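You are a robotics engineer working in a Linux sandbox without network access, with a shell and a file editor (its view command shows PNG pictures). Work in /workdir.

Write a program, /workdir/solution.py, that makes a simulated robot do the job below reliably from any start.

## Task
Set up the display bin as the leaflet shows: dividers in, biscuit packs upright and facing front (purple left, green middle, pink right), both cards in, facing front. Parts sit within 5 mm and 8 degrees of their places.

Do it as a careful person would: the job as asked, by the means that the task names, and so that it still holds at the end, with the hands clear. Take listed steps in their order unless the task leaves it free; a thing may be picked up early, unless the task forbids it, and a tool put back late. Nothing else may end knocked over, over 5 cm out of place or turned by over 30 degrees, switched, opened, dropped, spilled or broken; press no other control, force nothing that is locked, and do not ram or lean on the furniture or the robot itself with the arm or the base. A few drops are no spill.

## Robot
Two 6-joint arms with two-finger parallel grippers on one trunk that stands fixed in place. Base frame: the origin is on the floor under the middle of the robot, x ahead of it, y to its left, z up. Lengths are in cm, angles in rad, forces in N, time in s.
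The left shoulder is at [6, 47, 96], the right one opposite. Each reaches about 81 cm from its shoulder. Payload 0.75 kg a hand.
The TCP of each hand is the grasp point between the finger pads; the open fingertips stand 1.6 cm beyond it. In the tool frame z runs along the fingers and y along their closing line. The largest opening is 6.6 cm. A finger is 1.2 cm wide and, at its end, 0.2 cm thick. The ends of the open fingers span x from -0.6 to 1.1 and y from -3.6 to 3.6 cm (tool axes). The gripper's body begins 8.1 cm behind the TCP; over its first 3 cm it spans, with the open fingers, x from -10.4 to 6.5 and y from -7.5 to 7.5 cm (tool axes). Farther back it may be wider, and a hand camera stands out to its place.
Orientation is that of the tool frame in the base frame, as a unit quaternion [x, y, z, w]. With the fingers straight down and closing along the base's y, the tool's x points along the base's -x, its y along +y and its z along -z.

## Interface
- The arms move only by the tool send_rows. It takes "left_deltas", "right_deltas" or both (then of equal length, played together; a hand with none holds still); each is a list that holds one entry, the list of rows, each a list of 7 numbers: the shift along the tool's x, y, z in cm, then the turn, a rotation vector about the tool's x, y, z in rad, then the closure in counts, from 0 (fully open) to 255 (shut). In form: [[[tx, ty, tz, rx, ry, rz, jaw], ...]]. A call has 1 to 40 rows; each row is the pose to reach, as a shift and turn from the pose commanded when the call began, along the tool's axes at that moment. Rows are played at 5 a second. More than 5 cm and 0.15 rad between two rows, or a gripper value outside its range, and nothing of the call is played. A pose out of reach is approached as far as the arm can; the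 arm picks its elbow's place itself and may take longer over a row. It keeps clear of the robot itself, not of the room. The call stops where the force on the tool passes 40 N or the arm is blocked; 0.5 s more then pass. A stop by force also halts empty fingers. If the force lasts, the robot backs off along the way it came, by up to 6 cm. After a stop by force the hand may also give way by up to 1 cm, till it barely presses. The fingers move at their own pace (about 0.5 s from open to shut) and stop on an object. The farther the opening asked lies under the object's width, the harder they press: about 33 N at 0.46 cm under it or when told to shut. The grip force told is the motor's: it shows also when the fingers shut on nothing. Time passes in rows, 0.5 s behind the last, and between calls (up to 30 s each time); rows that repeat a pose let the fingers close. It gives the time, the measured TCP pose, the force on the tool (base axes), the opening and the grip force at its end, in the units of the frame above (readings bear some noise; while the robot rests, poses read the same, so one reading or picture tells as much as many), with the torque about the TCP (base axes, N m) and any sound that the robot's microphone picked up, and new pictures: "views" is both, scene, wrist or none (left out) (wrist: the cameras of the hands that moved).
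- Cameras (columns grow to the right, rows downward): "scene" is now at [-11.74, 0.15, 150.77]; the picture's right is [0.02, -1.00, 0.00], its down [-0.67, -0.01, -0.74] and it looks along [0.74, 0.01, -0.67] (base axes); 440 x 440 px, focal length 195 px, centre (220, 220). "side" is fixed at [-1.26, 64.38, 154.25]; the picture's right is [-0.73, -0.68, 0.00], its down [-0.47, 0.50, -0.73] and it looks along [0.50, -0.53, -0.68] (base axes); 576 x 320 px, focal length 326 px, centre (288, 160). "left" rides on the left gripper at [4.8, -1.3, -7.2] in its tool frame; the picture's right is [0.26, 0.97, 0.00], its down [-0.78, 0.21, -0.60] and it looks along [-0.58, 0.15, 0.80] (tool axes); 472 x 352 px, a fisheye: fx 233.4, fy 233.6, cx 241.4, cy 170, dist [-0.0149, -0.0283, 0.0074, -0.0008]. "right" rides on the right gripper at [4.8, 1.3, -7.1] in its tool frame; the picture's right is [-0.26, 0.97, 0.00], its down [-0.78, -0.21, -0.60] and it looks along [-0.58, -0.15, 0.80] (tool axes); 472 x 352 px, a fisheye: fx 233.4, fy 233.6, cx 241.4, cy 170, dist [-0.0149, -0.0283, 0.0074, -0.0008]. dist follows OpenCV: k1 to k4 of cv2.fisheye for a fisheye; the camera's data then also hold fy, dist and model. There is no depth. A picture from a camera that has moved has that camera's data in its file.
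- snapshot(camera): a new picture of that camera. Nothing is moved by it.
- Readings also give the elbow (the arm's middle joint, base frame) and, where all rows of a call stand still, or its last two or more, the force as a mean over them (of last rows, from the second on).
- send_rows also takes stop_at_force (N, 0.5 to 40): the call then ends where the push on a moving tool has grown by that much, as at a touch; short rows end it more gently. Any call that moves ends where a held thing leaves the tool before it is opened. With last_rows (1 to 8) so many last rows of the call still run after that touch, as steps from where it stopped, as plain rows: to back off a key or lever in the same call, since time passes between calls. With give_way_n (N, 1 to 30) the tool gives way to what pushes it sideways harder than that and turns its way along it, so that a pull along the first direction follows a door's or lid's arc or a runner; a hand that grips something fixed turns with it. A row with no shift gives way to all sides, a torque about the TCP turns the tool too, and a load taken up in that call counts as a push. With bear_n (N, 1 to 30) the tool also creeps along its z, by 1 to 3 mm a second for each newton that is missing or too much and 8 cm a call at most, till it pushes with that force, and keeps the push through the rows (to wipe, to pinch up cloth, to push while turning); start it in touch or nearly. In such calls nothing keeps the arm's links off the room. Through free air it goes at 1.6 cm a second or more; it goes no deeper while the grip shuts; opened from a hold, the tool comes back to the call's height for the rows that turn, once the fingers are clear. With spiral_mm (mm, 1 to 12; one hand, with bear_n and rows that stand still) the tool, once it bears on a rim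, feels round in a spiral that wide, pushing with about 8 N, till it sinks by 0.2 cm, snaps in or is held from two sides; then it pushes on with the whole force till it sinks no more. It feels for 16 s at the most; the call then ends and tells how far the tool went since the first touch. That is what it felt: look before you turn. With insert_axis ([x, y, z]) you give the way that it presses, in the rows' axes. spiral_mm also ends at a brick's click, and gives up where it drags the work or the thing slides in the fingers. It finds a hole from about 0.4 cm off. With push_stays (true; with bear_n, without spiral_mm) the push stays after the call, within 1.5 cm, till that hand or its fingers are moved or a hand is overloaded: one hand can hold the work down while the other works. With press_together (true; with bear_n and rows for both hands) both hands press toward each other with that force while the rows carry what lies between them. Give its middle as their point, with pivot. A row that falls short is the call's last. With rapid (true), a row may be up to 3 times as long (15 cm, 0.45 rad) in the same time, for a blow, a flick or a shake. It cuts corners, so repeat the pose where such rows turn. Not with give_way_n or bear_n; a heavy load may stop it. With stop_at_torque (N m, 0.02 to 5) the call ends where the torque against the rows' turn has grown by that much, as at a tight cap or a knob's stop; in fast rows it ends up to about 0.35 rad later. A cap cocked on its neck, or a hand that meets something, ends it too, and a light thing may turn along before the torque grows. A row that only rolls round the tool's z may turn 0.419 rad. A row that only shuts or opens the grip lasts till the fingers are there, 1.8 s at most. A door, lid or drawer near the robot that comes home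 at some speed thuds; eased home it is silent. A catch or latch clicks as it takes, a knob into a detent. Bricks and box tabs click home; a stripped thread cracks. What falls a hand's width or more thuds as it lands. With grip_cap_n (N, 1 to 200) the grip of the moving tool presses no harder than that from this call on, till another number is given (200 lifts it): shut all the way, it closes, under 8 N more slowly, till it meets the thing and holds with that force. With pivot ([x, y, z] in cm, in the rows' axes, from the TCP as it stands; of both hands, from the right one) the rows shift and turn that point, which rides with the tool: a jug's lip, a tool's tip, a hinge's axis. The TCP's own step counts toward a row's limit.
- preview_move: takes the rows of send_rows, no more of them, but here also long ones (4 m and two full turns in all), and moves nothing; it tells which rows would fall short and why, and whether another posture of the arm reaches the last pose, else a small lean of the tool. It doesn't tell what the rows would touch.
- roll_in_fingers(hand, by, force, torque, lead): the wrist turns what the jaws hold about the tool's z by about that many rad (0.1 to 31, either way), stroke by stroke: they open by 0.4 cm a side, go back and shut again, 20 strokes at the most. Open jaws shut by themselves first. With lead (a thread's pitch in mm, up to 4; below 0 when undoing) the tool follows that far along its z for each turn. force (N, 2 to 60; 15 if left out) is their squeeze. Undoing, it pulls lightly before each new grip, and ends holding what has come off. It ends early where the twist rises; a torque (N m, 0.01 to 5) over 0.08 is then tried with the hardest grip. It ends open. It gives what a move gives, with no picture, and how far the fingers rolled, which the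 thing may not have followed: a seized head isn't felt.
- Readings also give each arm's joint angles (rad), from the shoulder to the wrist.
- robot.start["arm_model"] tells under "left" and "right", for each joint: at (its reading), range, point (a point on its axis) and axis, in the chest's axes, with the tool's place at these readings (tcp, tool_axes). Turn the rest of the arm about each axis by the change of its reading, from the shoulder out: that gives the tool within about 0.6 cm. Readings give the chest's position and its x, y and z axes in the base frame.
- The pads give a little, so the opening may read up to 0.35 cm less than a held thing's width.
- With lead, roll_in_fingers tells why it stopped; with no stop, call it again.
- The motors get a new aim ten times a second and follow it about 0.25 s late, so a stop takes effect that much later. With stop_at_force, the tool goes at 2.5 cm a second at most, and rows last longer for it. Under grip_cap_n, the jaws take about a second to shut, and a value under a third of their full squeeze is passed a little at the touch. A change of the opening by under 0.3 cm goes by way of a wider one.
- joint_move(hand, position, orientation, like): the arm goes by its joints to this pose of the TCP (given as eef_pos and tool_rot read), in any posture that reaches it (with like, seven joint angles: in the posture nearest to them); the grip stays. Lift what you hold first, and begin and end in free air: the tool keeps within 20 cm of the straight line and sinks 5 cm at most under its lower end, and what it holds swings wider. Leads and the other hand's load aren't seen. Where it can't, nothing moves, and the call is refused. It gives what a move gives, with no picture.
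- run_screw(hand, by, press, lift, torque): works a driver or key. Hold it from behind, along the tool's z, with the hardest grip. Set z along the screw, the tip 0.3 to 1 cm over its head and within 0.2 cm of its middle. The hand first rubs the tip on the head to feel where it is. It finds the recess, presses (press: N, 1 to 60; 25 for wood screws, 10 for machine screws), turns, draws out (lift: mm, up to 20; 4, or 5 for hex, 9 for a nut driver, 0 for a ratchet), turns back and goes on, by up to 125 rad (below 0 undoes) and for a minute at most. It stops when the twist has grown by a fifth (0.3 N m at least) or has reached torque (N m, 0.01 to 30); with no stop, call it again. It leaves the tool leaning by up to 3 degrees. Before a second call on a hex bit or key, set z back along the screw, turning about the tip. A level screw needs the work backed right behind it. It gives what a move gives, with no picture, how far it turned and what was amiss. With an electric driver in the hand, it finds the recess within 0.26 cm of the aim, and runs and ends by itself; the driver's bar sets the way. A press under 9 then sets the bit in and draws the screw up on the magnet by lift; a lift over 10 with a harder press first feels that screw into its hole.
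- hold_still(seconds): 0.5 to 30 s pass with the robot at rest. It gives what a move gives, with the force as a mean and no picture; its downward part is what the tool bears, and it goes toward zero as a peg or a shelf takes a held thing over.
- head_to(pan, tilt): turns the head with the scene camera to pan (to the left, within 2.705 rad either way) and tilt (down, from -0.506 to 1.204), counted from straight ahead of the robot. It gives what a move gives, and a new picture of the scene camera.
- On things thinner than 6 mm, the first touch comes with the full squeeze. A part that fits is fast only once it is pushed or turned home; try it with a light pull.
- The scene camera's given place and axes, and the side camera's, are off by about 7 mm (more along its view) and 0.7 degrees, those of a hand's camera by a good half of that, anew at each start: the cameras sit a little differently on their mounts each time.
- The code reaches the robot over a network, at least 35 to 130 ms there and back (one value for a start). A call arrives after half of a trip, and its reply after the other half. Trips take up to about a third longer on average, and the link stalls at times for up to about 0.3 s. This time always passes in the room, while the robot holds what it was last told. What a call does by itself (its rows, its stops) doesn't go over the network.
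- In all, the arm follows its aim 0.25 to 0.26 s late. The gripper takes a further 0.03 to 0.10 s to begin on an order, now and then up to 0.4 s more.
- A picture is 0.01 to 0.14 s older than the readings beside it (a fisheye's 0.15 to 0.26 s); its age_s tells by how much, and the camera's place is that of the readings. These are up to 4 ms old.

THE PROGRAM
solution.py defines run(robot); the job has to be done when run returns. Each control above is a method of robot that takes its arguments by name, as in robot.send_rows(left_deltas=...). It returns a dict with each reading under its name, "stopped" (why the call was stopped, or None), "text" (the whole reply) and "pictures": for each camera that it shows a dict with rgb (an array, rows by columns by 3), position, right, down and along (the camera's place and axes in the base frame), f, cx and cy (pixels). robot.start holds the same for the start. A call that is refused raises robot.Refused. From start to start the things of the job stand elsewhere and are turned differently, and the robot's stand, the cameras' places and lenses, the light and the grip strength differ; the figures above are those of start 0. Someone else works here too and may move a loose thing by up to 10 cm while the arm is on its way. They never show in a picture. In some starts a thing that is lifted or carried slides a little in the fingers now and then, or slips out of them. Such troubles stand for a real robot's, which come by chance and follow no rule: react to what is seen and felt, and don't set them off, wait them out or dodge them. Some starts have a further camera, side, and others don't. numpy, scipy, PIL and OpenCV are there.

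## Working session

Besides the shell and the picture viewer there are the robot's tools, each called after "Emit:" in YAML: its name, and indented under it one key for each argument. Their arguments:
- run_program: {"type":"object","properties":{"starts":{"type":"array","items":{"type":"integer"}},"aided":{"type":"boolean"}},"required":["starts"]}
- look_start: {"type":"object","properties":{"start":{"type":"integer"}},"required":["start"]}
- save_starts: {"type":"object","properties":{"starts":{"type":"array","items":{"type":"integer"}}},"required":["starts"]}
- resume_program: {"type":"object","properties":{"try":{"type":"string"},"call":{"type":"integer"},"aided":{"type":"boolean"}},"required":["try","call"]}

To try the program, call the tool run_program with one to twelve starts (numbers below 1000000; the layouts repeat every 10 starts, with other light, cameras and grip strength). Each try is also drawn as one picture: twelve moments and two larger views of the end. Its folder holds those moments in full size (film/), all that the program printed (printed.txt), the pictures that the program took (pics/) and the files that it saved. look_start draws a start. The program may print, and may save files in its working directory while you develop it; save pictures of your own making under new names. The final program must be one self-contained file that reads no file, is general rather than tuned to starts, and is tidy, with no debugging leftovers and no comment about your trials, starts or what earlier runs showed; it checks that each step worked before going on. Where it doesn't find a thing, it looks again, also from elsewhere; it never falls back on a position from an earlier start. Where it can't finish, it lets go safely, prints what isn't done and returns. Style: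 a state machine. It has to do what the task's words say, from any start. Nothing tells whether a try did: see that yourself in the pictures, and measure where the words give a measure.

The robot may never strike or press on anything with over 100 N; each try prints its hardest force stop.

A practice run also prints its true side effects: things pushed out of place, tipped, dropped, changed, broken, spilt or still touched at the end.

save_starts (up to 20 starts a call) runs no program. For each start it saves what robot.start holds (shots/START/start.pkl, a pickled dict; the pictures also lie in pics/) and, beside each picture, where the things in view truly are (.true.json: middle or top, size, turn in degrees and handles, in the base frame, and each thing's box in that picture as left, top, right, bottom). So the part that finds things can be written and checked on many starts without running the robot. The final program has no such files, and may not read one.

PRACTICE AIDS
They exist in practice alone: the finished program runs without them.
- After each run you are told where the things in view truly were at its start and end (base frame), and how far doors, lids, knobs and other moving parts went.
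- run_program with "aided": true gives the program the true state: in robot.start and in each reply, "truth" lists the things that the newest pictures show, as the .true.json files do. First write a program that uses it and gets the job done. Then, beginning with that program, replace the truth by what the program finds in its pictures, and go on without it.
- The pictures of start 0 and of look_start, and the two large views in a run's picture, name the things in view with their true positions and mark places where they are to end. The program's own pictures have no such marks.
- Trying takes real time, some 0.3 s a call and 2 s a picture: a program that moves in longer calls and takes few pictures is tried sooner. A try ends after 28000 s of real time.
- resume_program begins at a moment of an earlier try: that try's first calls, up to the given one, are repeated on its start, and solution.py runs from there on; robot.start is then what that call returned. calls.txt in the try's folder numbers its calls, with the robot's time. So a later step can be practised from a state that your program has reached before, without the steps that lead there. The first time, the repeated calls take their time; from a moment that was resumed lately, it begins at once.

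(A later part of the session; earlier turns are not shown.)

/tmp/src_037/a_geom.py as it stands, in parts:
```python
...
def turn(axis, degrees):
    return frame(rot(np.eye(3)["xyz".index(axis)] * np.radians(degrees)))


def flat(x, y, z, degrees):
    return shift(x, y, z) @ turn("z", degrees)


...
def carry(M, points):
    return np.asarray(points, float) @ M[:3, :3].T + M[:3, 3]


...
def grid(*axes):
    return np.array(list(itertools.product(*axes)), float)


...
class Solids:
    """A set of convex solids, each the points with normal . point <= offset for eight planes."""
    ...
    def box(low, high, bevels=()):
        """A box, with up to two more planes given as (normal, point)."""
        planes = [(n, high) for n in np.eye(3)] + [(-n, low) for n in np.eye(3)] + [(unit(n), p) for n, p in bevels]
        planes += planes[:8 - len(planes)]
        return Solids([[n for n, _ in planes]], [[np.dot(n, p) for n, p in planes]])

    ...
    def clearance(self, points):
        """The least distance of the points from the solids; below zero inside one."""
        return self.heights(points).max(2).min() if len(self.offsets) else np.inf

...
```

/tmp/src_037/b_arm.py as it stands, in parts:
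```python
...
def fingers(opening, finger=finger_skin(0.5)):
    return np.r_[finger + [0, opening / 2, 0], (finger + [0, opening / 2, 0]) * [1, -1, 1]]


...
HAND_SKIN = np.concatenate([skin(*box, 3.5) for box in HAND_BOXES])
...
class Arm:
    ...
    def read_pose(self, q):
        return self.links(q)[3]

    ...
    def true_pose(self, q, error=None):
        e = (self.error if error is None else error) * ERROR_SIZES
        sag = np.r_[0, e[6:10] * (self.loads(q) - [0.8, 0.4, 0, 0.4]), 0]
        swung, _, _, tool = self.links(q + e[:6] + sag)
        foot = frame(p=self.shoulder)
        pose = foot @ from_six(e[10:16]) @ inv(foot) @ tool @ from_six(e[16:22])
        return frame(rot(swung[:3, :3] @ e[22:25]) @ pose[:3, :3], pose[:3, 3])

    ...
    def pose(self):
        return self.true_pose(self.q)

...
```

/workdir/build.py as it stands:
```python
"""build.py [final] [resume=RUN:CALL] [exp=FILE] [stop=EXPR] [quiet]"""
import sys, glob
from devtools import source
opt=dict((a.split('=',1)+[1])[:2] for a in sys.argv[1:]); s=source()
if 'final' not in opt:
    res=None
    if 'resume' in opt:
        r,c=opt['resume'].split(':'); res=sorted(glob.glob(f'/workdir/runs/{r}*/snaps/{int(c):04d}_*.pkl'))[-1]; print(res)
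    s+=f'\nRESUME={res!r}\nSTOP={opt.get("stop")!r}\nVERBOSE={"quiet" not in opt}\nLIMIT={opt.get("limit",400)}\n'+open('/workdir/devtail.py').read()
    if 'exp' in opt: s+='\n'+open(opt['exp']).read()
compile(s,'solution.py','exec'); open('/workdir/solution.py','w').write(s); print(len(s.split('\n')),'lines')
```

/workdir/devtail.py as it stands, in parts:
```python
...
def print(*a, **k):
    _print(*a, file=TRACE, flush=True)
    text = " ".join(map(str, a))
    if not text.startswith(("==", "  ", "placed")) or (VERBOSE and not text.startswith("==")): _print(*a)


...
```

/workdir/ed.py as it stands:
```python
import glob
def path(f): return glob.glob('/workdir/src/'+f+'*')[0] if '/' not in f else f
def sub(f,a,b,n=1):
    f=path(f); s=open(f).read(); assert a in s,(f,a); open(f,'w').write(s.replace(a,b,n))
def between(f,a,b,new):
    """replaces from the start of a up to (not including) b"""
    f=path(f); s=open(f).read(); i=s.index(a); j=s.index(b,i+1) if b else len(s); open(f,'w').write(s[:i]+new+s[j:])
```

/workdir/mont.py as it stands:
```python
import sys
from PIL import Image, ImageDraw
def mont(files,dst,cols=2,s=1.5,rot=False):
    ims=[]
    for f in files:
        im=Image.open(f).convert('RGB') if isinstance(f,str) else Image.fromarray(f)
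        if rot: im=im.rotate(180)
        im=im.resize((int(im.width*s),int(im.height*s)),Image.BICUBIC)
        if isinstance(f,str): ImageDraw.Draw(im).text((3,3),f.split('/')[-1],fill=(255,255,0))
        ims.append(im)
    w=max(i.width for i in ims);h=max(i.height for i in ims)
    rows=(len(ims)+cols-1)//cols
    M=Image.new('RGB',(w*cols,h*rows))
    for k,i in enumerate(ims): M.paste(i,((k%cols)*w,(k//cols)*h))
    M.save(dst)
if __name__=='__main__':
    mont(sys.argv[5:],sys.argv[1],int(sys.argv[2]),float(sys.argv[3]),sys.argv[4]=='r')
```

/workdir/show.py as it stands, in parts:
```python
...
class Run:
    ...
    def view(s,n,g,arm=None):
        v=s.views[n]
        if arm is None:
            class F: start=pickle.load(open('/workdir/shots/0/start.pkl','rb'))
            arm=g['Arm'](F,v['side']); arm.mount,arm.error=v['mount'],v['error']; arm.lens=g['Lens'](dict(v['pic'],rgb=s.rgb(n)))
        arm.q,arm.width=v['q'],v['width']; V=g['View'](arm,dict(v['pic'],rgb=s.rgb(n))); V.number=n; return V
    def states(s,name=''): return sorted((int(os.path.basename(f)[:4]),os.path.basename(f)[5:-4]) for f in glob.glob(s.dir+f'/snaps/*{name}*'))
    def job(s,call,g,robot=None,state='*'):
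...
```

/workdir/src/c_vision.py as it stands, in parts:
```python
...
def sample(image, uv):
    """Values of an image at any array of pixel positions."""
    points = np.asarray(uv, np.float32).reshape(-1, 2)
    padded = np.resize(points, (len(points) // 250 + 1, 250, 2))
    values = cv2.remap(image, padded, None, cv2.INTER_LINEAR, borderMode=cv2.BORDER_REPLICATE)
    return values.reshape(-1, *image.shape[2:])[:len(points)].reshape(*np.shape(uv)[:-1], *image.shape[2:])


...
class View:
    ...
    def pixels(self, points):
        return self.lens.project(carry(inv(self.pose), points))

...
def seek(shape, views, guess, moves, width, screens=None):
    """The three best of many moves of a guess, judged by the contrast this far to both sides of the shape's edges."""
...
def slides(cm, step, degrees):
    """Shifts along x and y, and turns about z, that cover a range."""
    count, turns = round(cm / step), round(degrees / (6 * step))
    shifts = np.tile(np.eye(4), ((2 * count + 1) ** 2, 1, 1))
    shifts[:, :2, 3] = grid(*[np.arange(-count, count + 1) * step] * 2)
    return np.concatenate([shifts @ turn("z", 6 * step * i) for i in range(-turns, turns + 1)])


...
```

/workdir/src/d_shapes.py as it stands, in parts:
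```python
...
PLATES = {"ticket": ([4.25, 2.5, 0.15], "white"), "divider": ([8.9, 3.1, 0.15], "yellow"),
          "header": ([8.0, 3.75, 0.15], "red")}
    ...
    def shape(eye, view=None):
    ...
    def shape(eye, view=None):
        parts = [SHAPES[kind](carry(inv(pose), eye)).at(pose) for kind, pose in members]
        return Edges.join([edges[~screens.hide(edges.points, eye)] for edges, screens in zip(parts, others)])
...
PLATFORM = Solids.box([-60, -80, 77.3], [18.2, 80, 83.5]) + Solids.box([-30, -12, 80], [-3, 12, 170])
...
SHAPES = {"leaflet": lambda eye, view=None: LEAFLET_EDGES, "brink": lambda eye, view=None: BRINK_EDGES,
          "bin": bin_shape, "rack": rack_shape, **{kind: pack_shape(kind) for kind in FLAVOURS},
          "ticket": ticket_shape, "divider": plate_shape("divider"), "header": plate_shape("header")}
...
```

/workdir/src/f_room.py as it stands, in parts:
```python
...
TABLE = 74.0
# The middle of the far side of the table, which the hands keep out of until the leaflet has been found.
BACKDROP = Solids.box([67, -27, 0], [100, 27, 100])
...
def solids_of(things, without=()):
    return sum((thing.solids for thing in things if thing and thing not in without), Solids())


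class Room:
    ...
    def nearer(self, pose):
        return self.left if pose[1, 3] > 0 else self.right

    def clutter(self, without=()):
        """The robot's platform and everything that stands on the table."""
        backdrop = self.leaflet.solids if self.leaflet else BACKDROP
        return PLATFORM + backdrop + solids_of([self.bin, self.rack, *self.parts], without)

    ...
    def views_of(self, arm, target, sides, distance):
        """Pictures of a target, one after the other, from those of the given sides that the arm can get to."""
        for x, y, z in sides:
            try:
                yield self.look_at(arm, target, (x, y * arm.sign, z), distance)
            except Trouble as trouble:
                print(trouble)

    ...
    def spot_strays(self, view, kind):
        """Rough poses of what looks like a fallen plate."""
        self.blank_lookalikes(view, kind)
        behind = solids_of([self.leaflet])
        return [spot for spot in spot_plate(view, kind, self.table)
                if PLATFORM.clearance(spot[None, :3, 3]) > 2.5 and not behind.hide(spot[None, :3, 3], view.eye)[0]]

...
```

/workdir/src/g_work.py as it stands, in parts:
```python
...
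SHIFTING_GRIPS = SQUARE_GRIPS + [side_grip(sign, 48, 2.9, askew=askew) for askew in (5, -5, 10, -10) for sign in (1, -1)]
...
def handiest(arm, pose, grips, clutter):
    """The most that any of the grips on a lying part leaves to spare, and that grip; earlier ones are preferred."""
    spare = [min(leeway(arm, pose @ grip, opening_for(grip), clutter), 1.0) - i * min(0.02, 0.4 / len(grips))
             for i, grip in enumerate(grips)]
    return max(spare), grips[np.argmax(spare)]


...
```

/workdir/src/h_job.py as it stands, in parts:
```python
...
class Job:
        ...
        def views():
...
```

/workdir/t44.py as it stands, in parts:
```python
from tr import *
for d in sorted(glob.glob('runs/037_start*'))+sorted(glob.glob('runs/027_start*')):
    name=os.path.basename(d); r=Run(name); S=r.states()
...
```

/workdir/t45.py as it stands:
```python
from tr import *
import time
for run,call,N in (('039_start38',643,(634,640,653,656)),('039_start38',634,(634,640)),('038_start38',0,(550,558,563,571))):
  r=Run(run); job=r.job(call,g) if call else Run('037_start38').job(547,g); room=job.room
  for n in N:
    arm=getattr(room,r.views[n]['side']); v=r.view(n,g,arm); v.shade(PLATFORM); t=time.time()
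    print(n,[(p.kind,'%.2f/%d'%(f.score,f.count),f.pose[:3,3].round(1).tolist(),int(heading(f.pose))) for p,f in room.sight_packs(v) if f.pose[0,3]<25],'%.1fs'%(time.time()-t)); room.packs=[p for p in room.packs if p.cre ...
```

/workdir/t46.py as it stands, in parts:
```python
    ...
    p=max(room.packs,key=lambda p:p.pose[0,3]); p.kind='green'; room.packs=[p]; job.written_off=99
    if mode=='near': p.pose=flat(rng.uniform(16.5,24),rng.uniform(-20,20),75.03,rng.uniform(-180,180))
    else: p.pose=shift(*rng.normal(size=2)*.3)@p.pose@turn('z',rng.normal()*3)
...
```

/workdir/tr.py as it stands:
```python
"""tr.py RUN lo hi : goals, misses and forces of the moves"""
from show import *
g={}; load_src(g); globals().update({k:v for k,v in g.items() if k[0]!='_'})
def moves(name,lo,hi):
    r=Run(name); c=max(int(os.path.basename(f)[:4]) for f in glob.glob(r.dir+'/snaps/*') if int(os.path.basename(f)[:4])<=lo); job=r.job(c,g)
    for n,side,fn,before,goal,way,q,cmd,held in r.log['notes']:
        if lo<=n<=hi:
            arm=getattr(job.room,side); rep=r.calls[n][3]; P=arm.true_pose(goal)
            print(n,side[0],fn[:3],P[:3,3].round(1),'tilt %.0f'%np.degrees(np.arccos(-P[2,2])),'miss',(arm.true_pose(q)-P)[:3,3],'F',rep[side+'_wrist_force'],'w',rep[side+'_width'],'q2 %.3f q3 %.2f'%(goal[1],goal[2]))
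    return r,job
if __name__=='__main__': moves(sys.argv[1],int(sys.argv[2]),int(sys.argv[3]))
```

```bash
cd /workdir && python - <<'E'
from ed import *
between('f','        return guesses + [seek(SHAPES[kind]','    def sight_packs','''        return guesses + [seek(SHAPES[kind], [view], flat(*spot, yaw) @ turn("x", roll), slides(2.1, 0.3, 22), 0.25)[0]
                          for spot in sorted(spots)[:2] for kind in sorted(kinds) for roll, yaw in grid((0, 180), range(0, 360, 45))]

''')
E
python t45.py
```

```text
634 [('green', '0.87/30', [17.0, -0.8, 75.2], -167)] 1.4s
640 [('green', '0.93/29', [17.1, -0.8, 75.3], -167)] 1.2s
653 [] 1.3s
656 [] 1.3s
634 [('green', '0.87/30', [17.0, -0.8, 75.2], -167)] 1.5s
640 [('green', '0.93/29', [17.1, -0.8, 75.3], -167)] 1.5s
550 [('green', '0.74/38', [18.7, 0.4, 75.3], -125)] 1.1s
558 [('green', '0.93/40', [18.7, 0.4, 75.3], -125)] 1.1s
563 [('green', '0.83/40', [18.7, 0.6, 75.3], -124)] 1.1s
571 [('green', '0.81/43', [18.6, 0.5, 75.3], -125)] 0.8s
```

```bash
cd /workdir && python - <<'E'
from ed import *
between('h','                sides = [(-0.6, 0.4, 1)','            if set(room.missing) & set(PLATES):\n                yield','''                x, y = room.lead[:2, 3]
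                yield from room.views_of(first, [x, y, room.table], ((-0.6, 0.4, 1), (-0.6, -0.3, 1)), 28)
                for aside in (0, 10, -10) if x < 36 else ():
                    yield from room.views_of(first, [18, y + aside, room.table], [(0.8, 0.1, 1)], 20)
''')
E
python build.py resume=039_start38:643 "stop=len(job.room.placed)>=11" limit=200
```

```text
/workdir/runs/039_start38/snaps/0643_search.pkl
2824 lines
```

Emit:
resume_program:
  try: "039_start38"
  call: 643

```text
start 38: the program ran to its end; ended at 1335 s after 100 calls; force stops 0; side effects: none; picture: runs/040_start38/film.png
truly, at the start (base frame, cm): bin divider middle [73.3, -34.9, 77.6], turned -109.0 degrees; bin divider middle [76.1, -35.8, 77.6], turned -109.0 degrees; price ticket middle [70.3, -33.8, 77.0], turned -109.0 degrees; header card middle [79.0, -36.8, 78.2], turned -109.0 degrees; blueberry biscuit pack middle [57.7, -44.2, 75.0], turned -152.0 degrees; blueberry biscuit pack middle [35.5, 17.1, 75.0], turned -83.0 degrees; blueberry biscuit pack middle [62.3, 32.4, 75.0], turned -92.0 degrees; blueberry biscuit pack middle [33.6, -23.4, 75.0], turned -62.0 degrees; blueberry biscuit pack middle [46.0, 20.7, 75.0], turned -70.0 degrees; matcha biscuit pack middle [47.4, -33.0, 75.0], turned -59.0 degrees; matcha biscuit pack middle [54.3, 33.2, 75.0], turned -86.0 degrees; matcha biscuit pack middle [36.6, -40.5, 75.0], turned -59.0 degrees; matcha biscuit pack middle [54.7, 48.6, 75.0], turned -113.0 degrees; matcha biscuit pack middle [76.8, 39.5, 75.0], turned -103.0 degrees; strawberry biscuit pack middle [40.9, 33.3, 75.0], turned -112.0 degrees; strawberry biscuit pack middle [45.3, -21.6, 75.0], turned -77.0 degrees
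truly, at the end (base frame, cm): bin divider middle [42.0, 4.6, 77.5], turned -177.0 degrees; bin divider middle [42.3, -4.0, 77.5], turned -178.0 degrees; price ticket middle [60.3, -33.6, 77.0], turned -109.0 degrees; header card middle [69.3, -36.6, 78.2], turned -109.0 degrees; blueberry biscuit pack middle [44.9, 9.2, 77.3], turned -88.0 degrees; blueberry biscuit pack middle [35.3, 8.3, 77.3], turned -88.0 degrees; blueberry biscuit pack middle [41.7, 8.7, 77.3], turned -88.0 degrees; blueberry biscuit pack middle [48.1, 9.4, 77.3], turned -88.0 degrees; blueberry biscuit pack middle [38.5, 8.5, 77.3], turned -88.0 degrees; matcha biscuit pack middle [45.2, 0.1, 77.3], turned -88.0 degrees; matcha biscuit pack middle [48.4, 0.6, 77.3], turned -88.0 degrees; matcha biscuit pack middle [42.0, 0.5, 77.3], turned -87.0 degrees; matcha biscuit pack middle [16.4, -0.5, 75.0], turned -166.0 degrees; matcha biscuit pack middle [38.8, 0.0, 77.3], turned -88.0 degrees; strawberry biscuit pack middle [40.9, 33.3, 75.0], turned -112.0 degrees; strawberry biscuit pack middle [45.3, -21.6, 75.0], turned -77.0 degrees
s the arm can: row 1 (row 1: the arm would meet the robot's body; short by 1.0 cm and 0.035 rad)"]
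  [call 664] None ["right hand out of reach, approached as far as the arm can: row 1 (row 1: the arm would meet the robot's body; short by 1.3 cm and 0.035 rad)"]
  [call 665] None ["right hand out of reach, approached as far as the arm can: row 1 (row 1: the arm would meet the robot's body; short by 1.4 cm and 0.0 rad)"]
green pack 2, shift_pack: the right hand was stopped
  [call 668] None ["right hand out of reach, approached as far as the arm can: row 1 (row 1: the arm would meet the robot's body; short by 1.5 cm and 0.0 rad)"]
green pack 2, recover: the right hand was stopped
  [call 675] None ["right hand out of reach, approached as far as the arm can: row 1 (row 1: the arm would meet the robot's body; short by 1.0 cm and 0.017 rad)"]
  [call 676] None ["right hand out of reach, approached as far as the arm can: row 1 (row 1: the arm would meet the robot's body; short by 0.9 cm and 0.017 rad)"]
  [call 677] None ["right hand out of reach, approached as far as the arm can: row 1 (row 1: the arm would meet the robot's body; short by 1.0 cm and 0.035 rad)"]
  [call 678] None ["right hand out of reach, approached as far as the arm can: row 1 (row 1: the arm would meet the robot's body; short by 1.1 cm and 0.035 rad)"]
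  [call 679] None ["right hand out of reach, approached as far as the arm can: row 1 (row 1: the arm would meet the robot's body; short by 1.3 cm and 0.0 rad)"]
green pack 2, shift_pack: the right hand was stopped
  [call 682] None ["right hand out of reach, approached as far as the arm can: row 1 (row 1: the arm would meet the robot's body; short by 1.7 cm and 0.0 rad)"]
green pack 2, recover: the right hand was stopped
push from [77.31 39.27] -103 expect [77.34 37.08] -35
  grasp 1.00/31 [ 1.8 -0.8  0.1  0.1 -0.6  0.9] 5.74
  grasp 1.00/39 [-0.5 -1.  -1.  -0.1  0.3  0. ] 2.04
  grasp 0.91/52 [-0.7  0.1 -0.1  0.   0.  -0.3] 2.04
  off [-0.69  0.21  0.68 -0.69 -0.12  0.71]
  grasp 0.84/47 [ 0.3  0.1 -0.1  0.   0.   0.4] 2.04
placed green pack 2 0.87/33 [ 2.  -0.3  0.1  0.1  1.1 -0.2]
  table 74.17 offsets [array([ 0.2,  0.1, -0.3, -0.8, -0.9, -0.4]), array([ 1.9,  0.6, -0.1, -6.5, -1.9, -3.4])]
   bin [42.75  0.11] 2.2
   rack [ 65.17 -35.44] -18.9
   6 packs: pi 64.4 21.5 -97 c2; pi 43.4 43.8 -112 c2; pi 41.4 33.0 -112 c2; pi 45.9 -21.8 -76 c2; pi 26.8 -32.1 -60 c2; gr 17.1 -0.8 -166 c2
calls 743 pictures 14 robot time 1335.1 real 116 cpu 20
```

```bash
cd /workdir && python tr.py 040_start38 652 668 | cut -c1-170; cat > t48.py <<'E'
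from tr import *
r=Run('040_start38'); S=[s for s in r.states() if s[1]=='shift_pack']; job=r.job(S[0][0],g,state='shift_pack'); room=job.room; p=job.part; arm=room.nearer(p.pose); cl=room.clutter([p])+room.top
sp,grip=handiest(arm,p.lying,SHIFTING_GRIPS,cl); print(sp,[i for i,x in enumerate(SHIFTING_GRIPS) if x is grip],p.pose[:3,3])
for n,side,fn,before,goal,way,q,cmd,held in r.log['notes']:
    if 659<=n<=665:
        for name,P in (('true',arm.true_pose(q)),('read',arm.read_pose(q)),('cmd',cmd if np.shape(cmd)==(4,4) else arm.read_pose(q))):
            f=carry(P,fingers(6.6)); b=carry(P,HAND_SKIN)
            print(n,name,P[:3,3].round(1),'fingers %.2f body %.2f'%(PLATFORM.clearance(f),PLATFORM.clearance(b)),end=' | ')
        print()
E
python t48.py
```

```text
656 r fol [19.7 -0.1 82.2] tilt 40 miss [ 0.35 -0.23  0.01] F [-3.1, -5.2, 1.2] w 6.59 q2 0.961 q3 0.97
659 r fol [19.7 -0.1 78.6] tilt 40 miss [ 0.37 -0.12  0.04] F [0.3, -2.3, 2.6] w 6.59 q2 1.026 q3 0.97
660 r set [19.7 -0.1 78.6] tilt 40 miss [ 0.34 -0.1  -0.09] F [-2.0, -3.0, 1.0] w 6.59 q2 1.026 q3 0.97
661 r set [20.  -0.2 78.5] tilt 40 miss [0. 0. 0.] F [-1.2, -2.7, 1.4] w 6.59 q2 1.026 q3 0.97
662 r set [20.  -0.2 78.5] tilt 40 miss [0. 0. 0.] F [-0.8, -3.0, 1.4] w 6.59 q2 1.026 q3 0.97
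663 r set [20.  -0.2 78.5] tilt 40 miss [0. 0. 0.] F [-1.0, -2.6, 0.9] w 6.59 q2 1.026 q3 0.97
664 r set [20.  -0.2 78.5] tilt 40 miss [0. 0. 0.] F [-0.5, -3.5, 1.4] w 6.59 q2 1.026 q3 0.97
665 r fol [20.  -0.2 78.5] tilt 40 miss [0. 0. 0.] F [-0.9, -3.7, 0.4] w 6.59 q2 1.026 q3 0.97
668 r fol [20.  -0.2 78.5] tilt 40 miss [0. 0. 0.] F [-1.5, -4.0, 0.2] w 6.59 q2 1.026 q3 0.97
0.6897585724442103 [8] [17.07 -0.75 75.19]
659 true [20.1 -0.2 78.6] fingers -0.05 body 2.52 | 659 read [20.   0.1 80.4] fingers 0.11 body 4.15 | 659 cmd [20.   0.1 80.4] fingers 0.11 body 4.15 | 
660 true [20.1 -0.2 78.5] fingers -0.03 body 2.40 | 660 read [20.   0.1 80.3] fingers 0.07 body 4.03 | 660 cmd [20.   0.1 80.3] fingers 0.07 body 4.03 | 
661 true [20.  -0.2 78.5] fingers -0.02 body 2.37 | 661 read [19.9  0.1 80.3] fingers 0.04 body 4.01 | 661 cmd [19.9  0.1 80.3] fingers 0.04 body 4.01 | 
662 true [20.  -0.2 78.5] fingers -0.02 body 2.37 | 662 read [19.9  0.1 80.3] fingers 0.04 body 4.01 | 662 cmd [19.9  0.1 80.3] fingers 0.04 body 4.01 | 
663 true [20.  -0.2 78.5] fingers -0.01 body 2.36 | 663 read [19.9  0.1 80.3] fingers 0.04 body 4.00 | 663 cmd [19.9  0.1 80.3] fingers 0.04 body 4.00 | 
664 true [20.  -0.2 78.5] fingers -0.01 body 2.36 | 664 read [19.9  0.1 80.3] fingers 0.04 body 4.00 | 664 cmd [19.9  0.1 80.3] fingers 0.04 body 4.00 | 
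665 true [20.  -0.2 78.5] fingers -0.01 body 2.36 | 665 read [19.9  0.1 80.3] fingers 0.04 body 4.00 | 665 cmd [19.9  0.1 80.3] fingers 0.04 body 4.00 | 
```

```bash
cd /workdir && python - <<'E'
from ed import *
sub('f','''# The middle of the far side''','''# The arms refuse to reach down this close to the platform.
PLATFORM_FOOT = Solids.box([-60, -80, 0], [19.9, 80, 79])
# The middle of the far side''')
sub('f','return PLATFORM + backdrop + solids_of(','return PLATFORM + PLATFORM_FOOT + backdrop + solids_of(')
sub('f','if PLATFORM.clearance(spot[None, :3, 3]) > 2.5 and','if PLATFORM_FOOT.clearance(spot[None, :3, 3]) > 0 and')
E
sed -i 's/rng.uniform(16.5,24)/rng.uniform(17.5,24)/' t46.py; (python t46.py near 0 14 > /tmp/n1.txt &); python t46.py near 14 28; sleep 5; cat /tmp/n1.txt
```

```text
14 0 OK 0s 22.3,-4.0,2
15 6 OK 1s 23.6,-19.3,140
16 4 OK 4s 23.9,6.5,-121 > 24.3,10.2,-127
17 4 OK 0s 22.9,-18.5,24
18 6 OK 0s 23.3,17.9,-170
19 4 OK 1s 21.5,8.5,43
20 6 FAIL 11s 18.0,-17.9,110 > 17.3,-17.2,-174
21 8 FAIL 17s 18.9,14.2,71 > 18.1,13.9,27 > 17.8,13.7,0
22 6 OK 7s 19.6,-11.3,106 > 18.9,-10.9,163 > 19.0,-11.0,171
23 0 OK 3s 20.5,-7.9,-39 > 20.1,-7.6,-14
24 8 OK 0s 22.7,4.1,-165
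25 4 OK 0s 22.6,-14.1,15
26 6 OK 3s 20.9,-11.9,-87 > 20.0,-11.4,-10
27 0 OK 0s 23.4,-7.9,-52
0 6 FAIL 14s 17.7,9.2,-116 > 17.8,9.5,175
1 8 OK 0s 22.6,-7.9,-16
2 6 OK 5s 21.9,-3.1,47 > 22.1,-3.8,-47 > 22.9,-3.2,4
3 6 OK 0s 21.3,9.5,164
4 4 OK 5s 22.6,19.4,-46 > 22.2,19.5,-10
5 4 OK 2s 23.8,15.9,123 > 23.1,16.3,167
6 8 OK 3s 23.9,13.1,102 > 24.7,15.5,78
7 6 OK 1s 20.4,0.2,19
8 4 FAIL 15s 18.8,12.6,-27 > 17.9,12.9,-10 > 17.9,12.9,-4
```

```bash
cd /workdir; cat runs/037_start42/printed.txt | head -40; ls runs/037_start42/; python - <<'E'
from tr import *
r=Run('037_start42'); S=[s for s in r.states() if s[1]!='choose']; print([s for s in S if s[0]>1330])
E
```

```text
left divider, shift_pack: the right hand was stopped
push from [71.06 33.1 ] -66 expect [70.81 33.86] -37
green pack 4, take_pack: the left hand was stopped
pink pack 4, hand_over: the left hand was stopped on its way
pink pack 3, take_pack: a pack is not where it was
push from [64.76 21.95] -87 expect [64.74 21.15] -57
price ticket, insert: the price ticket has slid too far in the fingers
price ticket, insert: the right hand met something on its way down
price ticket, insert: the price ticket has slid too far in the fingers
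price ticket, insert: the price ticket did not sit in its place
price ticket, insert: the right hand met something on its way down
price ticket, insert: the price ticket has slid too far in the fingers
calls 1669 pictures 247 robot time 3216.4 real 4502 cpu 228
calls.txt
film
film.png
log.pkl
pics
printed.txt
snaps
solution.py
trace.txt
[(1333, 'recover'), (1337, 'hand_over'), (1348, 'hand_over'), (1357, 'insert'), (1385, 'recover'), (1389, 'insert'), (1393, 'recover'), (1397, 'hand_over'), (1408, 'hand_over'), (1417, 'insert'), (1449, 'recover'), (1453, 'insert'), (1496, 'recover'), (1500, 'insert'), (1504, 'recover'), (1507, 'hand_over'), (1519, 'hand_over'), (1528, 'insert'), (1560, 'take_plate'), (1573, 'insert'), (1609, 'return_bin'), (1636, 'return_rack'), (1643, 'return_rack'), (1650, 'return_rack'), (1657, 'return_rack'), (1664, 'return_rack'), (1667, 'finish'), (1669, 'None')]
```

```bash
cd /workdir && python - <<'E'
from tr import *
r=Run('037_start42'); S=[s for s in r.states() if s[1]!='choose']; print([s for s in S if 1300<s[0]<1340])
print([(n,v['side'][0]) for n,v in r.views.items() if 1310<n<1400])
E
grep -n "ticket" runs/037_start42/trace.txt | head -3; awk '/placed pink pack 1/{f=1} f' runs/037_start42/trace.txt | head -44 | cut -c1-110
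```

```text
[(1313, 'take_plate'), (1327, 'insert'), (1333, 'recover'), (1337, 'hand_over')]
[(1312, 'l'), (1316, 'r'), (1333, 'l'), (1342, 'l'), (1352, 'r'), (1365, 'l'), (1378, 'l'), (1380, 'r'), (1393, 'l')]
439:price ticket, insert: the price ticket has slid too far in the fingers
452:price ticket, insert: the right hand met something on its way down
457:price ticket, insert: the price ticket has slid too far in the fingers
placed pink pack 1 0.87/33 [-2.8 -0.6 -0.8 -0.1  0.7  0.1]
== 1313 choose t=2498
== 1313 take_plate t=2498
  rack 0.96/92 [ 1.4 -0.1  0.6 -0.   0.   0.2]
  plate 0 0.91/55 [ 0.8  0.1  1.2  5.9  0.1 -0. ]
  plate 3 0.75/63 [-1.1 -0.8  1.4  2.3 -0.1  0.1]
== 1327 choose t=2519
== 1327 insert t=2519
  grasp 0.97/48 [ 1.3  6.6 -0.  -0.  -0.   0.5] 0.2
price ticket, insert: the price ticket has slid too far in the fingers
== 1333 recover t=2540
== 1337 choose t=2552
== 1337 hand_over t=2552
  grasp 0.66/43 [ 0.4 -2.  -0.1 -0.  -0.  -1.1] 0.2
== 1348 choose t=2580
== 1348 hand_over t=2580
  grasp 0.79/44 [-1.3 -0.3 -0.2  0.   0.   0.2] 0.2
== 1357 choose t=2598
== 1357 insert t=2598
  grasp 0.99/48 [ 2.4  1.5  0.   0.  -0.   1.3] 0.2
  grasp 0.96/49 [ 0.6 -0.6  0.1 -0.  -0.  -0.2] 0.2
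  off [-0.9  -0.98 -0.27 -0.91 -1.55 -0.38]
price ticket, insert: the right hand met something on its way down
== 1385 recover t=2666
== 1389 choose t=2677
== 1389 insert t=2677
  grasp 0.78/48 [-2.2 -0.7 -0.   0.  -0.  -8.6] 0.2
price ticket, insert: the price ticket has slid too far in the fingers
== 1393 recover t=2689
== 1397 choose t=2701
== 1397 hand_over t=2701
  grasp 0.95/43 [-0.1  1.7 -0.3 -0.  -0.  -5.5] 0.2
== 1408 choose t=2728
== 1408 hand_over t=2728
  grasp 0.85/40 [-1.6 -0.4 -0.2  0.   0.  -2.3] 0.2
== 1417 choose t=2745
== 1417 insert t=2745
  grasp 0.98/49 [ 2.4  0.7  0.1 -0.  -0.   0.8] 0.2
  display 0.66/97 [ 1.7 -0.2 -0.2 -0.  -0.   0.2]
  grasp 0.93/48 [ 0.6 -0.4  0.1 -0.  -0.  -0.2] 0.2
  off [-0.04 -1.62  0.77 -0.05 -2.24  0.86]
placed price ticket 0.97/66 [-1.7 -6.9  2.5 -1.1  3.1 -2.7]
price ticket, insert: the price ticket did not sit in its place
== 1449 recover t=2819
```

```bash
cd /workdir && python tr.py 037_start42 1372 1386 | cut -c1-150; python tr.py 037_start42 1436 1446 | cut -c1-150; awk '/== 1449 recover/{f=1} f' runs/037_start42/trace.txt | grep -v choose | head -32 | cut -c1-110; python - <<'E'
from tr import *
r=Run('037_start42'); print([(n,v['side'][0]) for n,v in r.views.items() if 1417<n<1562])
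E
```

```text
1372 r set [32.2 -0.3 82.6] tilt 14 miss [-0.15  0.03 -0.3 ] F [1.0, 1.7, -2.3] w 0.2 q2 0.965 q3 0.82
1373 r set [32.2 -0.3 82.6] tilt 14 miss [-0.03  0.18 -0.06] F [3.9, 7.1, -1.4] w 0.2 q2 0.965 q3 0.82
1374 r set [32.2 -0.3 82.6] tilt 14 miss [-0.01  0.18  0.01] F [5.0, 8.7, -2.0] w 0.2 q2 0.965 q3 0.82
1375 r set [32.2 -0.3 82.6] tilt 14 miss [0.02 0.11 0.19] F [-1.0, -2.4, 0.7] w 0.2 q2 0.965 q3 0.82
1376 r set [32.2 -0.3 82.6] tilt 14 miss [ 0.06  0.11 -0.06] F [3.8, 6.3, -0.6] w 0.2 q2 0.965 q3 0.82
1381 r fol [32.2 -0.3 81. ] tilt 14 miss [-0.03  0.07  0.3 ] F [-3.1, -4.8, 9.4] w 0.2 q2 0.991 q3 0.82
1382 r fol [32.2 -0.3 79.2] tilt 14 miss [0.37 0.06 0.88] F [-1.1, -3.8, 16.6] w 0.2 q2 1.016 q3 0.83
1383 r set [32.2 -0.3 79.2] tilt 14 miss [0.37 0.07 0.87] F [1.3, -1.4, 19.4] w 0.2 q2 1.016 q3 0.83
1384 r set [32.2 -0.3 79.2] tilt 14 miss [0.37 0.09 0.88] F [0.3, -1.0, 17.8] w 0.2 q2 1.016 q3 0.83
1385 r set [32.2 -0.3 79.2] tilt 14 miss [0.36 0.1  0.88] F [-0.2, -2.2, 18.7] w 0.2 q2 1.016 q3 0.83
1436 r set [32.1 -0.3 82.6] tilt 14 miss [-0.04  0.02 -0.18] F [4.6, 8.5, -1.0] w 0.2 q2 0.972 q3 0.81
1441 r fol [32.1 -0.2 81. ] tilt 14 miss [-0.23  0.04 -0.48] F [-3.3, -6.1, 1.2] w 0.2 q2 0.999 q3 0.81
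1442 r fol [32.1 -0.2 79.2] tilt 14 miss [-0.21  0.26 -0.16] F [0.0, 0.8, 1.4] w 0.2 q2 1.024 q3 0.82
1443 r gri [32.1 -0.2 79.2] tilt 14 miss [-0.2   0.21 -0.31] F [-0.8, -1.6, 1.4] w 0.79 q2 1.024 q3 0.82
1444 r fol [31.9 -0.  84.9] tilt 14 miss [ 0.12  0.35 -0.08] F [-0.1, 0.7, -1.7] w 0.79 q2 0.967 q3 0.74
== 1449 recover t=2819
== 1453 insert t=2831
  grasp 0.95/49 [-0.4  0.8  0.  -0.  -0.   2.7] 0.2
  grasp 0.95/50 [-0.3 -0.7  0.1 -0.  -0.  -0.6] 0.2
  off [-2.81 -0.63  0.28 -2.82 -1.82  0.07]
  grasp 0.95/50 [ 0.2 -0.3  0.1 -0.  -0.  -0.1] 0.2
  off [-6.05  8.49 -2.87 -6.07  6.57 -3.18]
  grasp 0.95/50 [ 0.  -0.3  0.1 -0.  -0.   0.2] 0.2
  off [-0.47 -0.19  0.46 -0.48  0.24  0.43]
price ticket, insert: the right hand met something on its way down
== 1496 recover t=2882
== 1500 insert t=2894
  grasp 0.99/47 [ 1.9  7.4  0.1  0.  -0.  -0.2] 0.2
price ticket, insert: the price ticket has slid too far in the fingers
== 1504 recover t=2906
== 1507 hand_over t=2915
  grasp 0.74/43 [-0.9 -1.6 -0.2 -0.  -0.  -0.6] 0.2
== 1519 hand_over t=2943
  grasp 0.98/44 [-0.6  0.1 -0.3  0.   0.   0.5] 0.2
== 1528 insert t=2961
  grasp 0.98/49 [ 1.6  0.1  0.1 -0.  -0.   0.3] 0.2
  display 0.68/94 [ 0.9 -1.1 -0.1 -0.   0.   0.2]
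  grasp 0.89/49 [ 0.1  0.2  0.1 -0.  -0.  -0.3] 0.2
  off [-0.04 -0.96  1.01 -0.05 -1.63  1.17]
placed price ticket 0.95/66 [ 0.1  0.4 -0.3  1.3  0.   0.3]
== 1560 take_plate t=3031
  rack 0.99/94 [-0.  -0.1  0.3 -0.   0.  -0.1]
  plate 3 0.64/63 [-5.7  0.2  2.6  5.6  0.   0. ]
== 1573 insert t=3050
  grasp 1.00/79 [ 8.3 -0.2  0.4  0.  -0.1  3.1] 0.2
  grasp 1.00/81 [ 0.1 -1.4  0.6 -0.   0.1 -0.3] 0.2
  off [-1.35  1.86  0.43 -1.36  0.31  1.62]
[(1425, 'l'), (1438, 'l'), (1440, 'r'), (1446, 'l'), (1458, 'l'), (1469, 'l'), (1471, 'r'), (1479, 'l'), (1481, 'r'), (1487, 'l'), (1489, 'r'), (1504, 'l'), (1513, 'l'), (1523, 'r'), (1535, 'l'), (1547, 'l'), (1549, 'r'), (1559, 'l')]
```

```bash
cd /workdir && python show.py 037_start42 a 2 1.5 1378 1438 1446 1547
```

```text
[1378, 1438, 1446, 1547]
```

View /workdir/v/a.png

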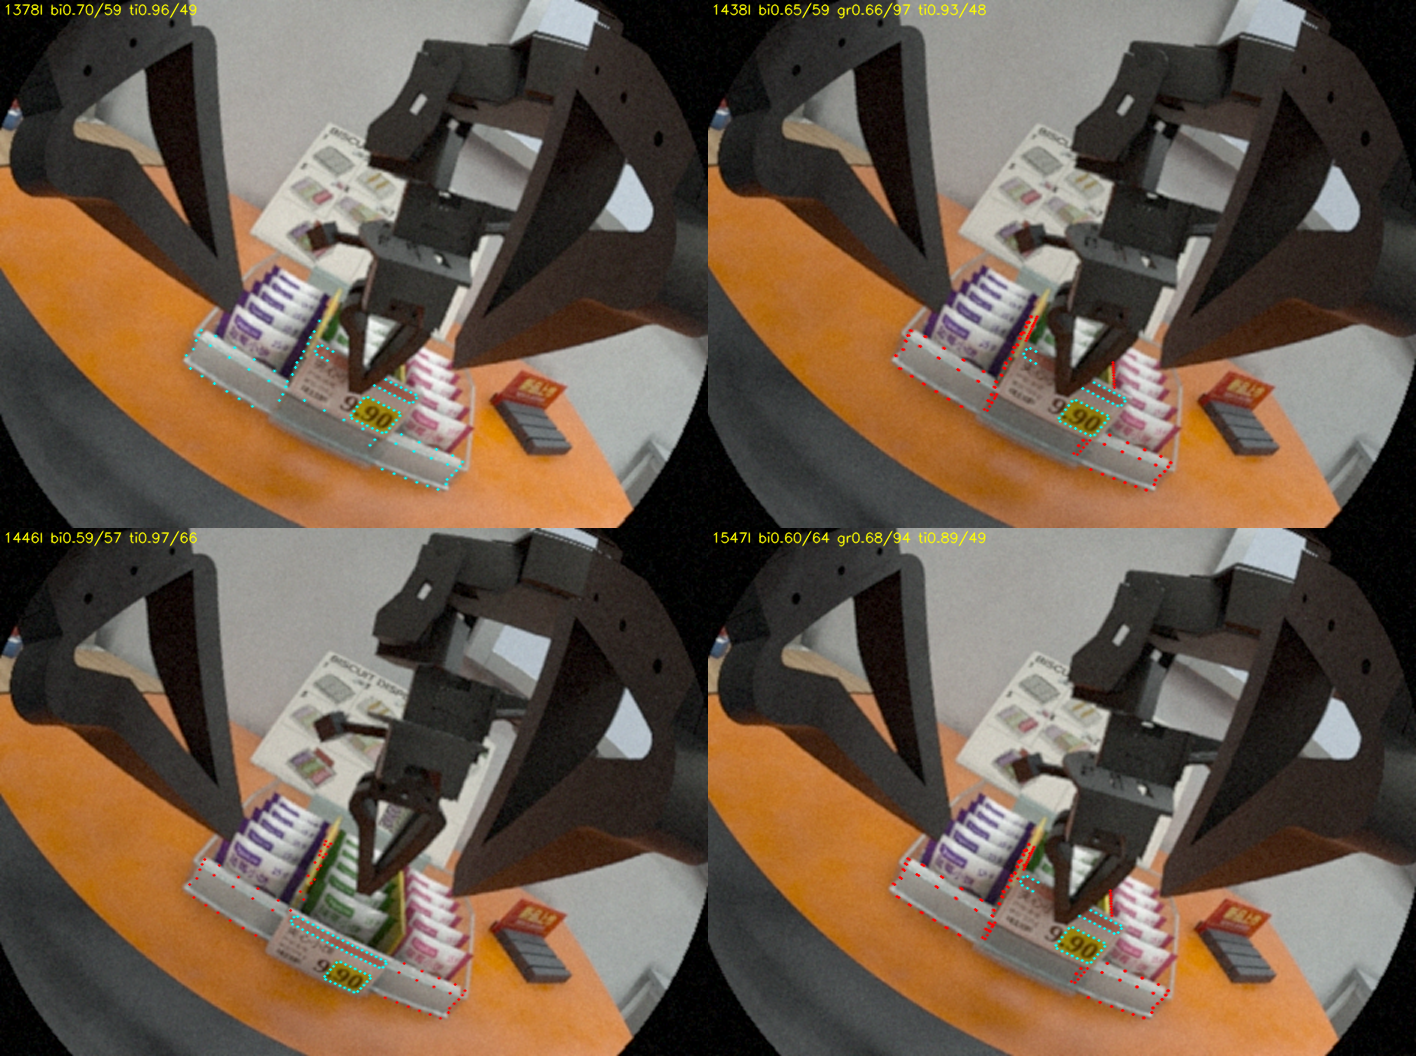

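```bash
cd /workdir && python show.py 037_start42 a 2 1.5 1380 1549; python - <<'E'
from tr import *
import re
for d in sorted(glob.glob('runs/037_start*')):
    t=open(d+'/trace.txt').read(); i=t.find('placed pink pack 1'); s=t[i:]
    r=Run(os.path.basename(d)); S=r.states()
    print(d[-2:],re.findall(r'placed (?:price|header).*',s)[-2:], len(re.findall('display',s[:s.find('placed price')])))
E
```

```text
[1380, 1549]
32 ['placed price ticket 1.00/66 [ 0.9  1.9 -0.5 -0.6 -0.6  0.6]', 'placed header card 0.68/90 [ 0.2  1.8 -0.5 -0.4  0.1  0. ]'] 0
33 ['placed price ticket 1.00/66 [-0.3  1.5 -0.7 -0.3 -0.7  0.4]', 'placed header card 0.77/85 [ 0.7  1.3  0.6  0.7 -0.8  0.5]'] 1
34 ['placed price ticket 0.98/66 [-0.5  1.1 -0.5 -0.6 -0.5  0.3]', 'placed header card 0.72/88 [-0.3  1.   1.   0.6  0.8 -0.7]'] 0
35 ['placed price ticket 0.98/66 [ 0.   0.6  0.2 -0.2 -0.7  0.6]', 'placed header card 0.72/88 [-0.5  0.7  1.1  1.6 -0.9  0.5]'] 1
36 ['placed price ticket 1.00/66 [-0.1  1.8 -0.8 -0.1 -0.4  0.3]', 'placed header card 0.74/86 [-0.2  1.4  0.5  0.7 -0.4  0.2]'] 0
37 ['placed price ticket 0.98/66 [ 0.2  1.  -0.7  2.4 -0.1  0.4]', 'placed header card 0.71/90 [-1.3  1.6 -0.5 -0.8  0.6 -0.6]'] 0
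38 ['placed price ticket 1.00/66 [ 0.8  1.2 -0.3  0.  -0.4  0.4]', 'placed header card 0.81/86 [ 0.6  1.1  0.6  0.9 -0.5  0.3]'] 0
39 ['placed price ticket 0.92/66 [-0.4  1.6 -1.1  0.   0.2  0.1]', 'placed header card 0.88/81 [-0.1  1.7  0.6  1.  -0.3 -0.1]'] 1
40 ['placed price ticket 0.99/66 [ 0.2  1.2 -0.8  1.6 -0.1  0.5]', 'placed header card 0.73/90 [ 0.5  1.6 -0.4  0.7 -0.3  0.2]'] 0
41 ['placed price ticket 1.00/66 [ 1.   1.4 -0.5 -0.1 -0.   0.2]', 'placed header card 0.82/90 [-0.2  1.4 -0.4  0.8 -0.2  0.4]'] 0
42 ['placed price ticket 0.95/66 [ 0.1  0.4 -0.3  1.3  0.   0.3]', 'placed header card 0.68/85 [-1.6  0.9 -0.2 -0.4  0.8 -0.5]'] 1
43 ['placed price ticket 1.00/66 [ 0.7  1.4 -0.4 -0.1 -0.2 -0.1]', 'placed header card 0.85/89 [ 0.6  1.2  0.3  0.8 -0.6  0.5]'] 0
```

View /workdir/v/a.png

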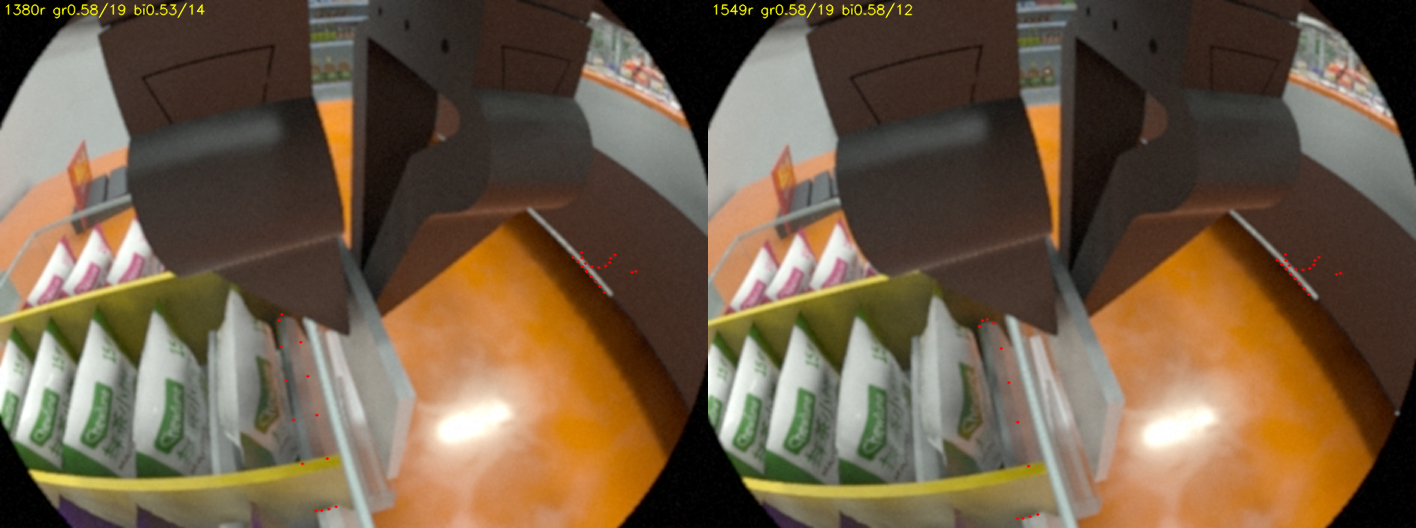

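```bash
cd /workdir && cat > t49.py <<'E'
from tr import *
kind=sys.argv[1]; X0,Z={'ticket':(-9.3,3.3),'header':(9.5,6.6)}[kind]; strips=[]; pics=[]
for d in sorted(glob.glob('runs/037_start*')):
    r=Run(os.path.basename(d)); S=r.states()
    for c,s in S:
        if s!='insert' or c<700: continue
        job=r.job(c,g,state='insert'); room=job.room; arm=room.holder
        if arm.held.kind!=kind: continue
        end=[x[0] for x in S if x[0]>c][0]; own=[n for n,v in r.views.items() if c<n<end and v['side']==arm.side]
        if not own: continue
        n=own[-1]; v=r.view(n,g,arm); v.pose=r.views[n]['pose']; B=r.job(end,g).room.bin.pose
        xs=np.arange(-2,2.01,.02); ys=np.arange(-8,8,.2); P=np.array([[[X0+x,y,Z] for x in xs] for y in ys]); uv=v.pixels(carry(B,P.reshape(-1,3))).reshape(len(ys),len(xs),2)
        im=sample(v.rgb,uv)*(sample(v.free,uv)>.99)[...,None]; im=cv2.resize((255*(im/260)**.8).astype(np.uint8),(201,240))
        im[::6,100]=(255,0,0); cv2.putText(im,'%s %d %s'%(d[-2:],n,arm.side[0]),(2,12),0,.45,(255,255,0),1); strips.append(im)
mont(strips,'/workdir/v/a.png',7,1)
E
python t49.py ticket
```

```text
(no output)
```

View /workdir/v/a.png

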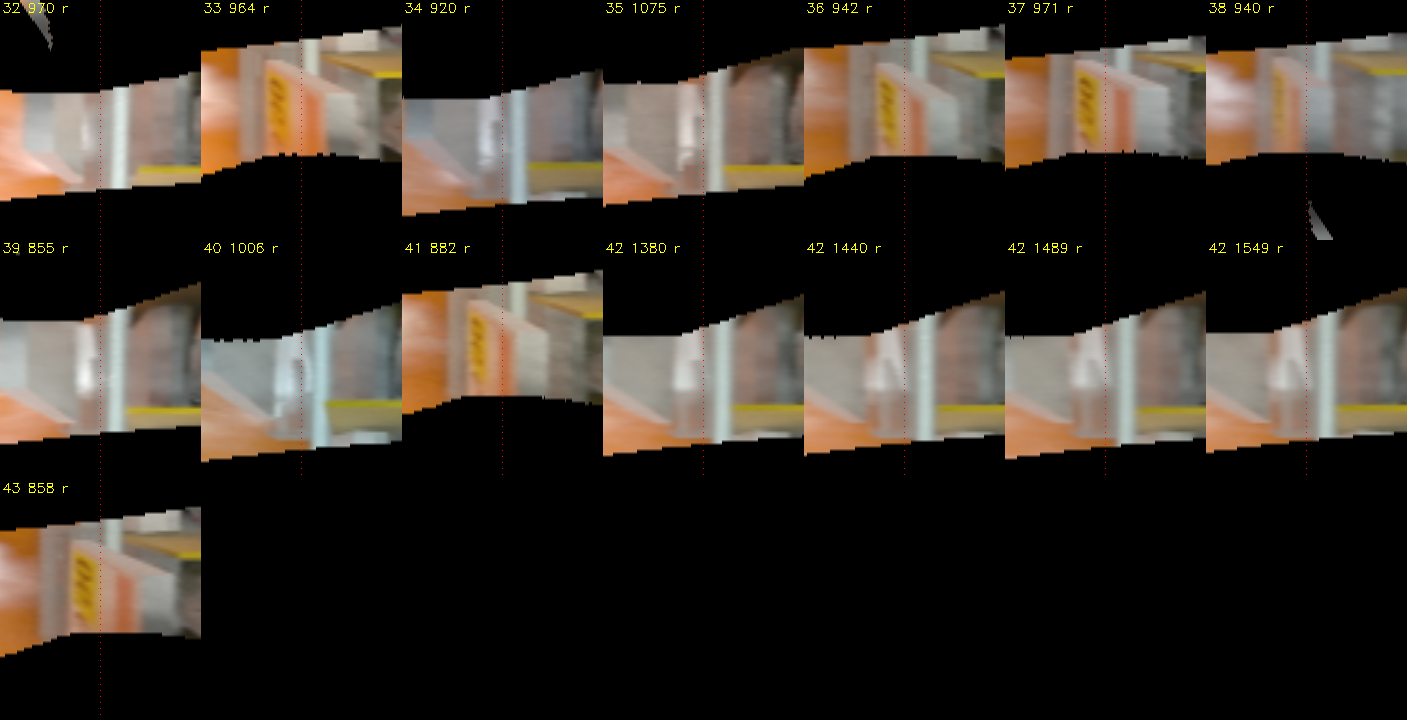

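```bash
cd /workdir && cat exp_h.py; sed -n 1,200p devtail.py | grep -n "def \|EXP\|experiment" | head -20; python - <<'E'
from tr import *
r=Run('037_start43'); S=[s for s in r.states() if s[1]!='choose']; print(S[:12])
E
```

```text
def experiment(job):
    room = job.room
    for arm in room.arms:
        for v in room.views_of(arm, [18, 0.7, 76], ((0.5, 0.6, 0.7), (0.2, 1, 0.35), (0.9, 0.2, 0.9)), 24):
            print(v.number, v.eye, [(t.kind, t.pose[:3, 3], round(heading(t.pose))) for t in room.observe(v)])
        room.park(arm)
12:def print(*a, **k):
19:    def __init__(self, robot):
22:    def __getattr__(self, name):
23:        def call(**kw):
41:    def persistent_id(self, o):
48:def _load(path, robot):
50:        def persistent_load(self, p): return robot if p == "robot" else None if p == "none" else PLACES[p] if isinstance(p, int) else globals()[p]
63:def snap(job):
72:def _view(self, arm, picture):
79:def _fit(self, shape, views, guess, sigma, reaches=(8, 5, 3, 2.5), screens=(), own=False):
92:def _logged(self, aims, **options):
99:def report(job):
107:def run(robot):
119:        if "experiment" in globals():
120:            experiment(job)
[(0, 'calibrate'), (32, 'survey'), (103, 'shift_pack'), (111, 'put_down'), (117, 'pull_bin'), (136, 'take_plate'), (139, 'pull_rack'), (143, 'take_plate'), (146, 'pull_rack'), (150, 'take_plate'), (160, 'insert'), (194, 'take_plate')]
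```

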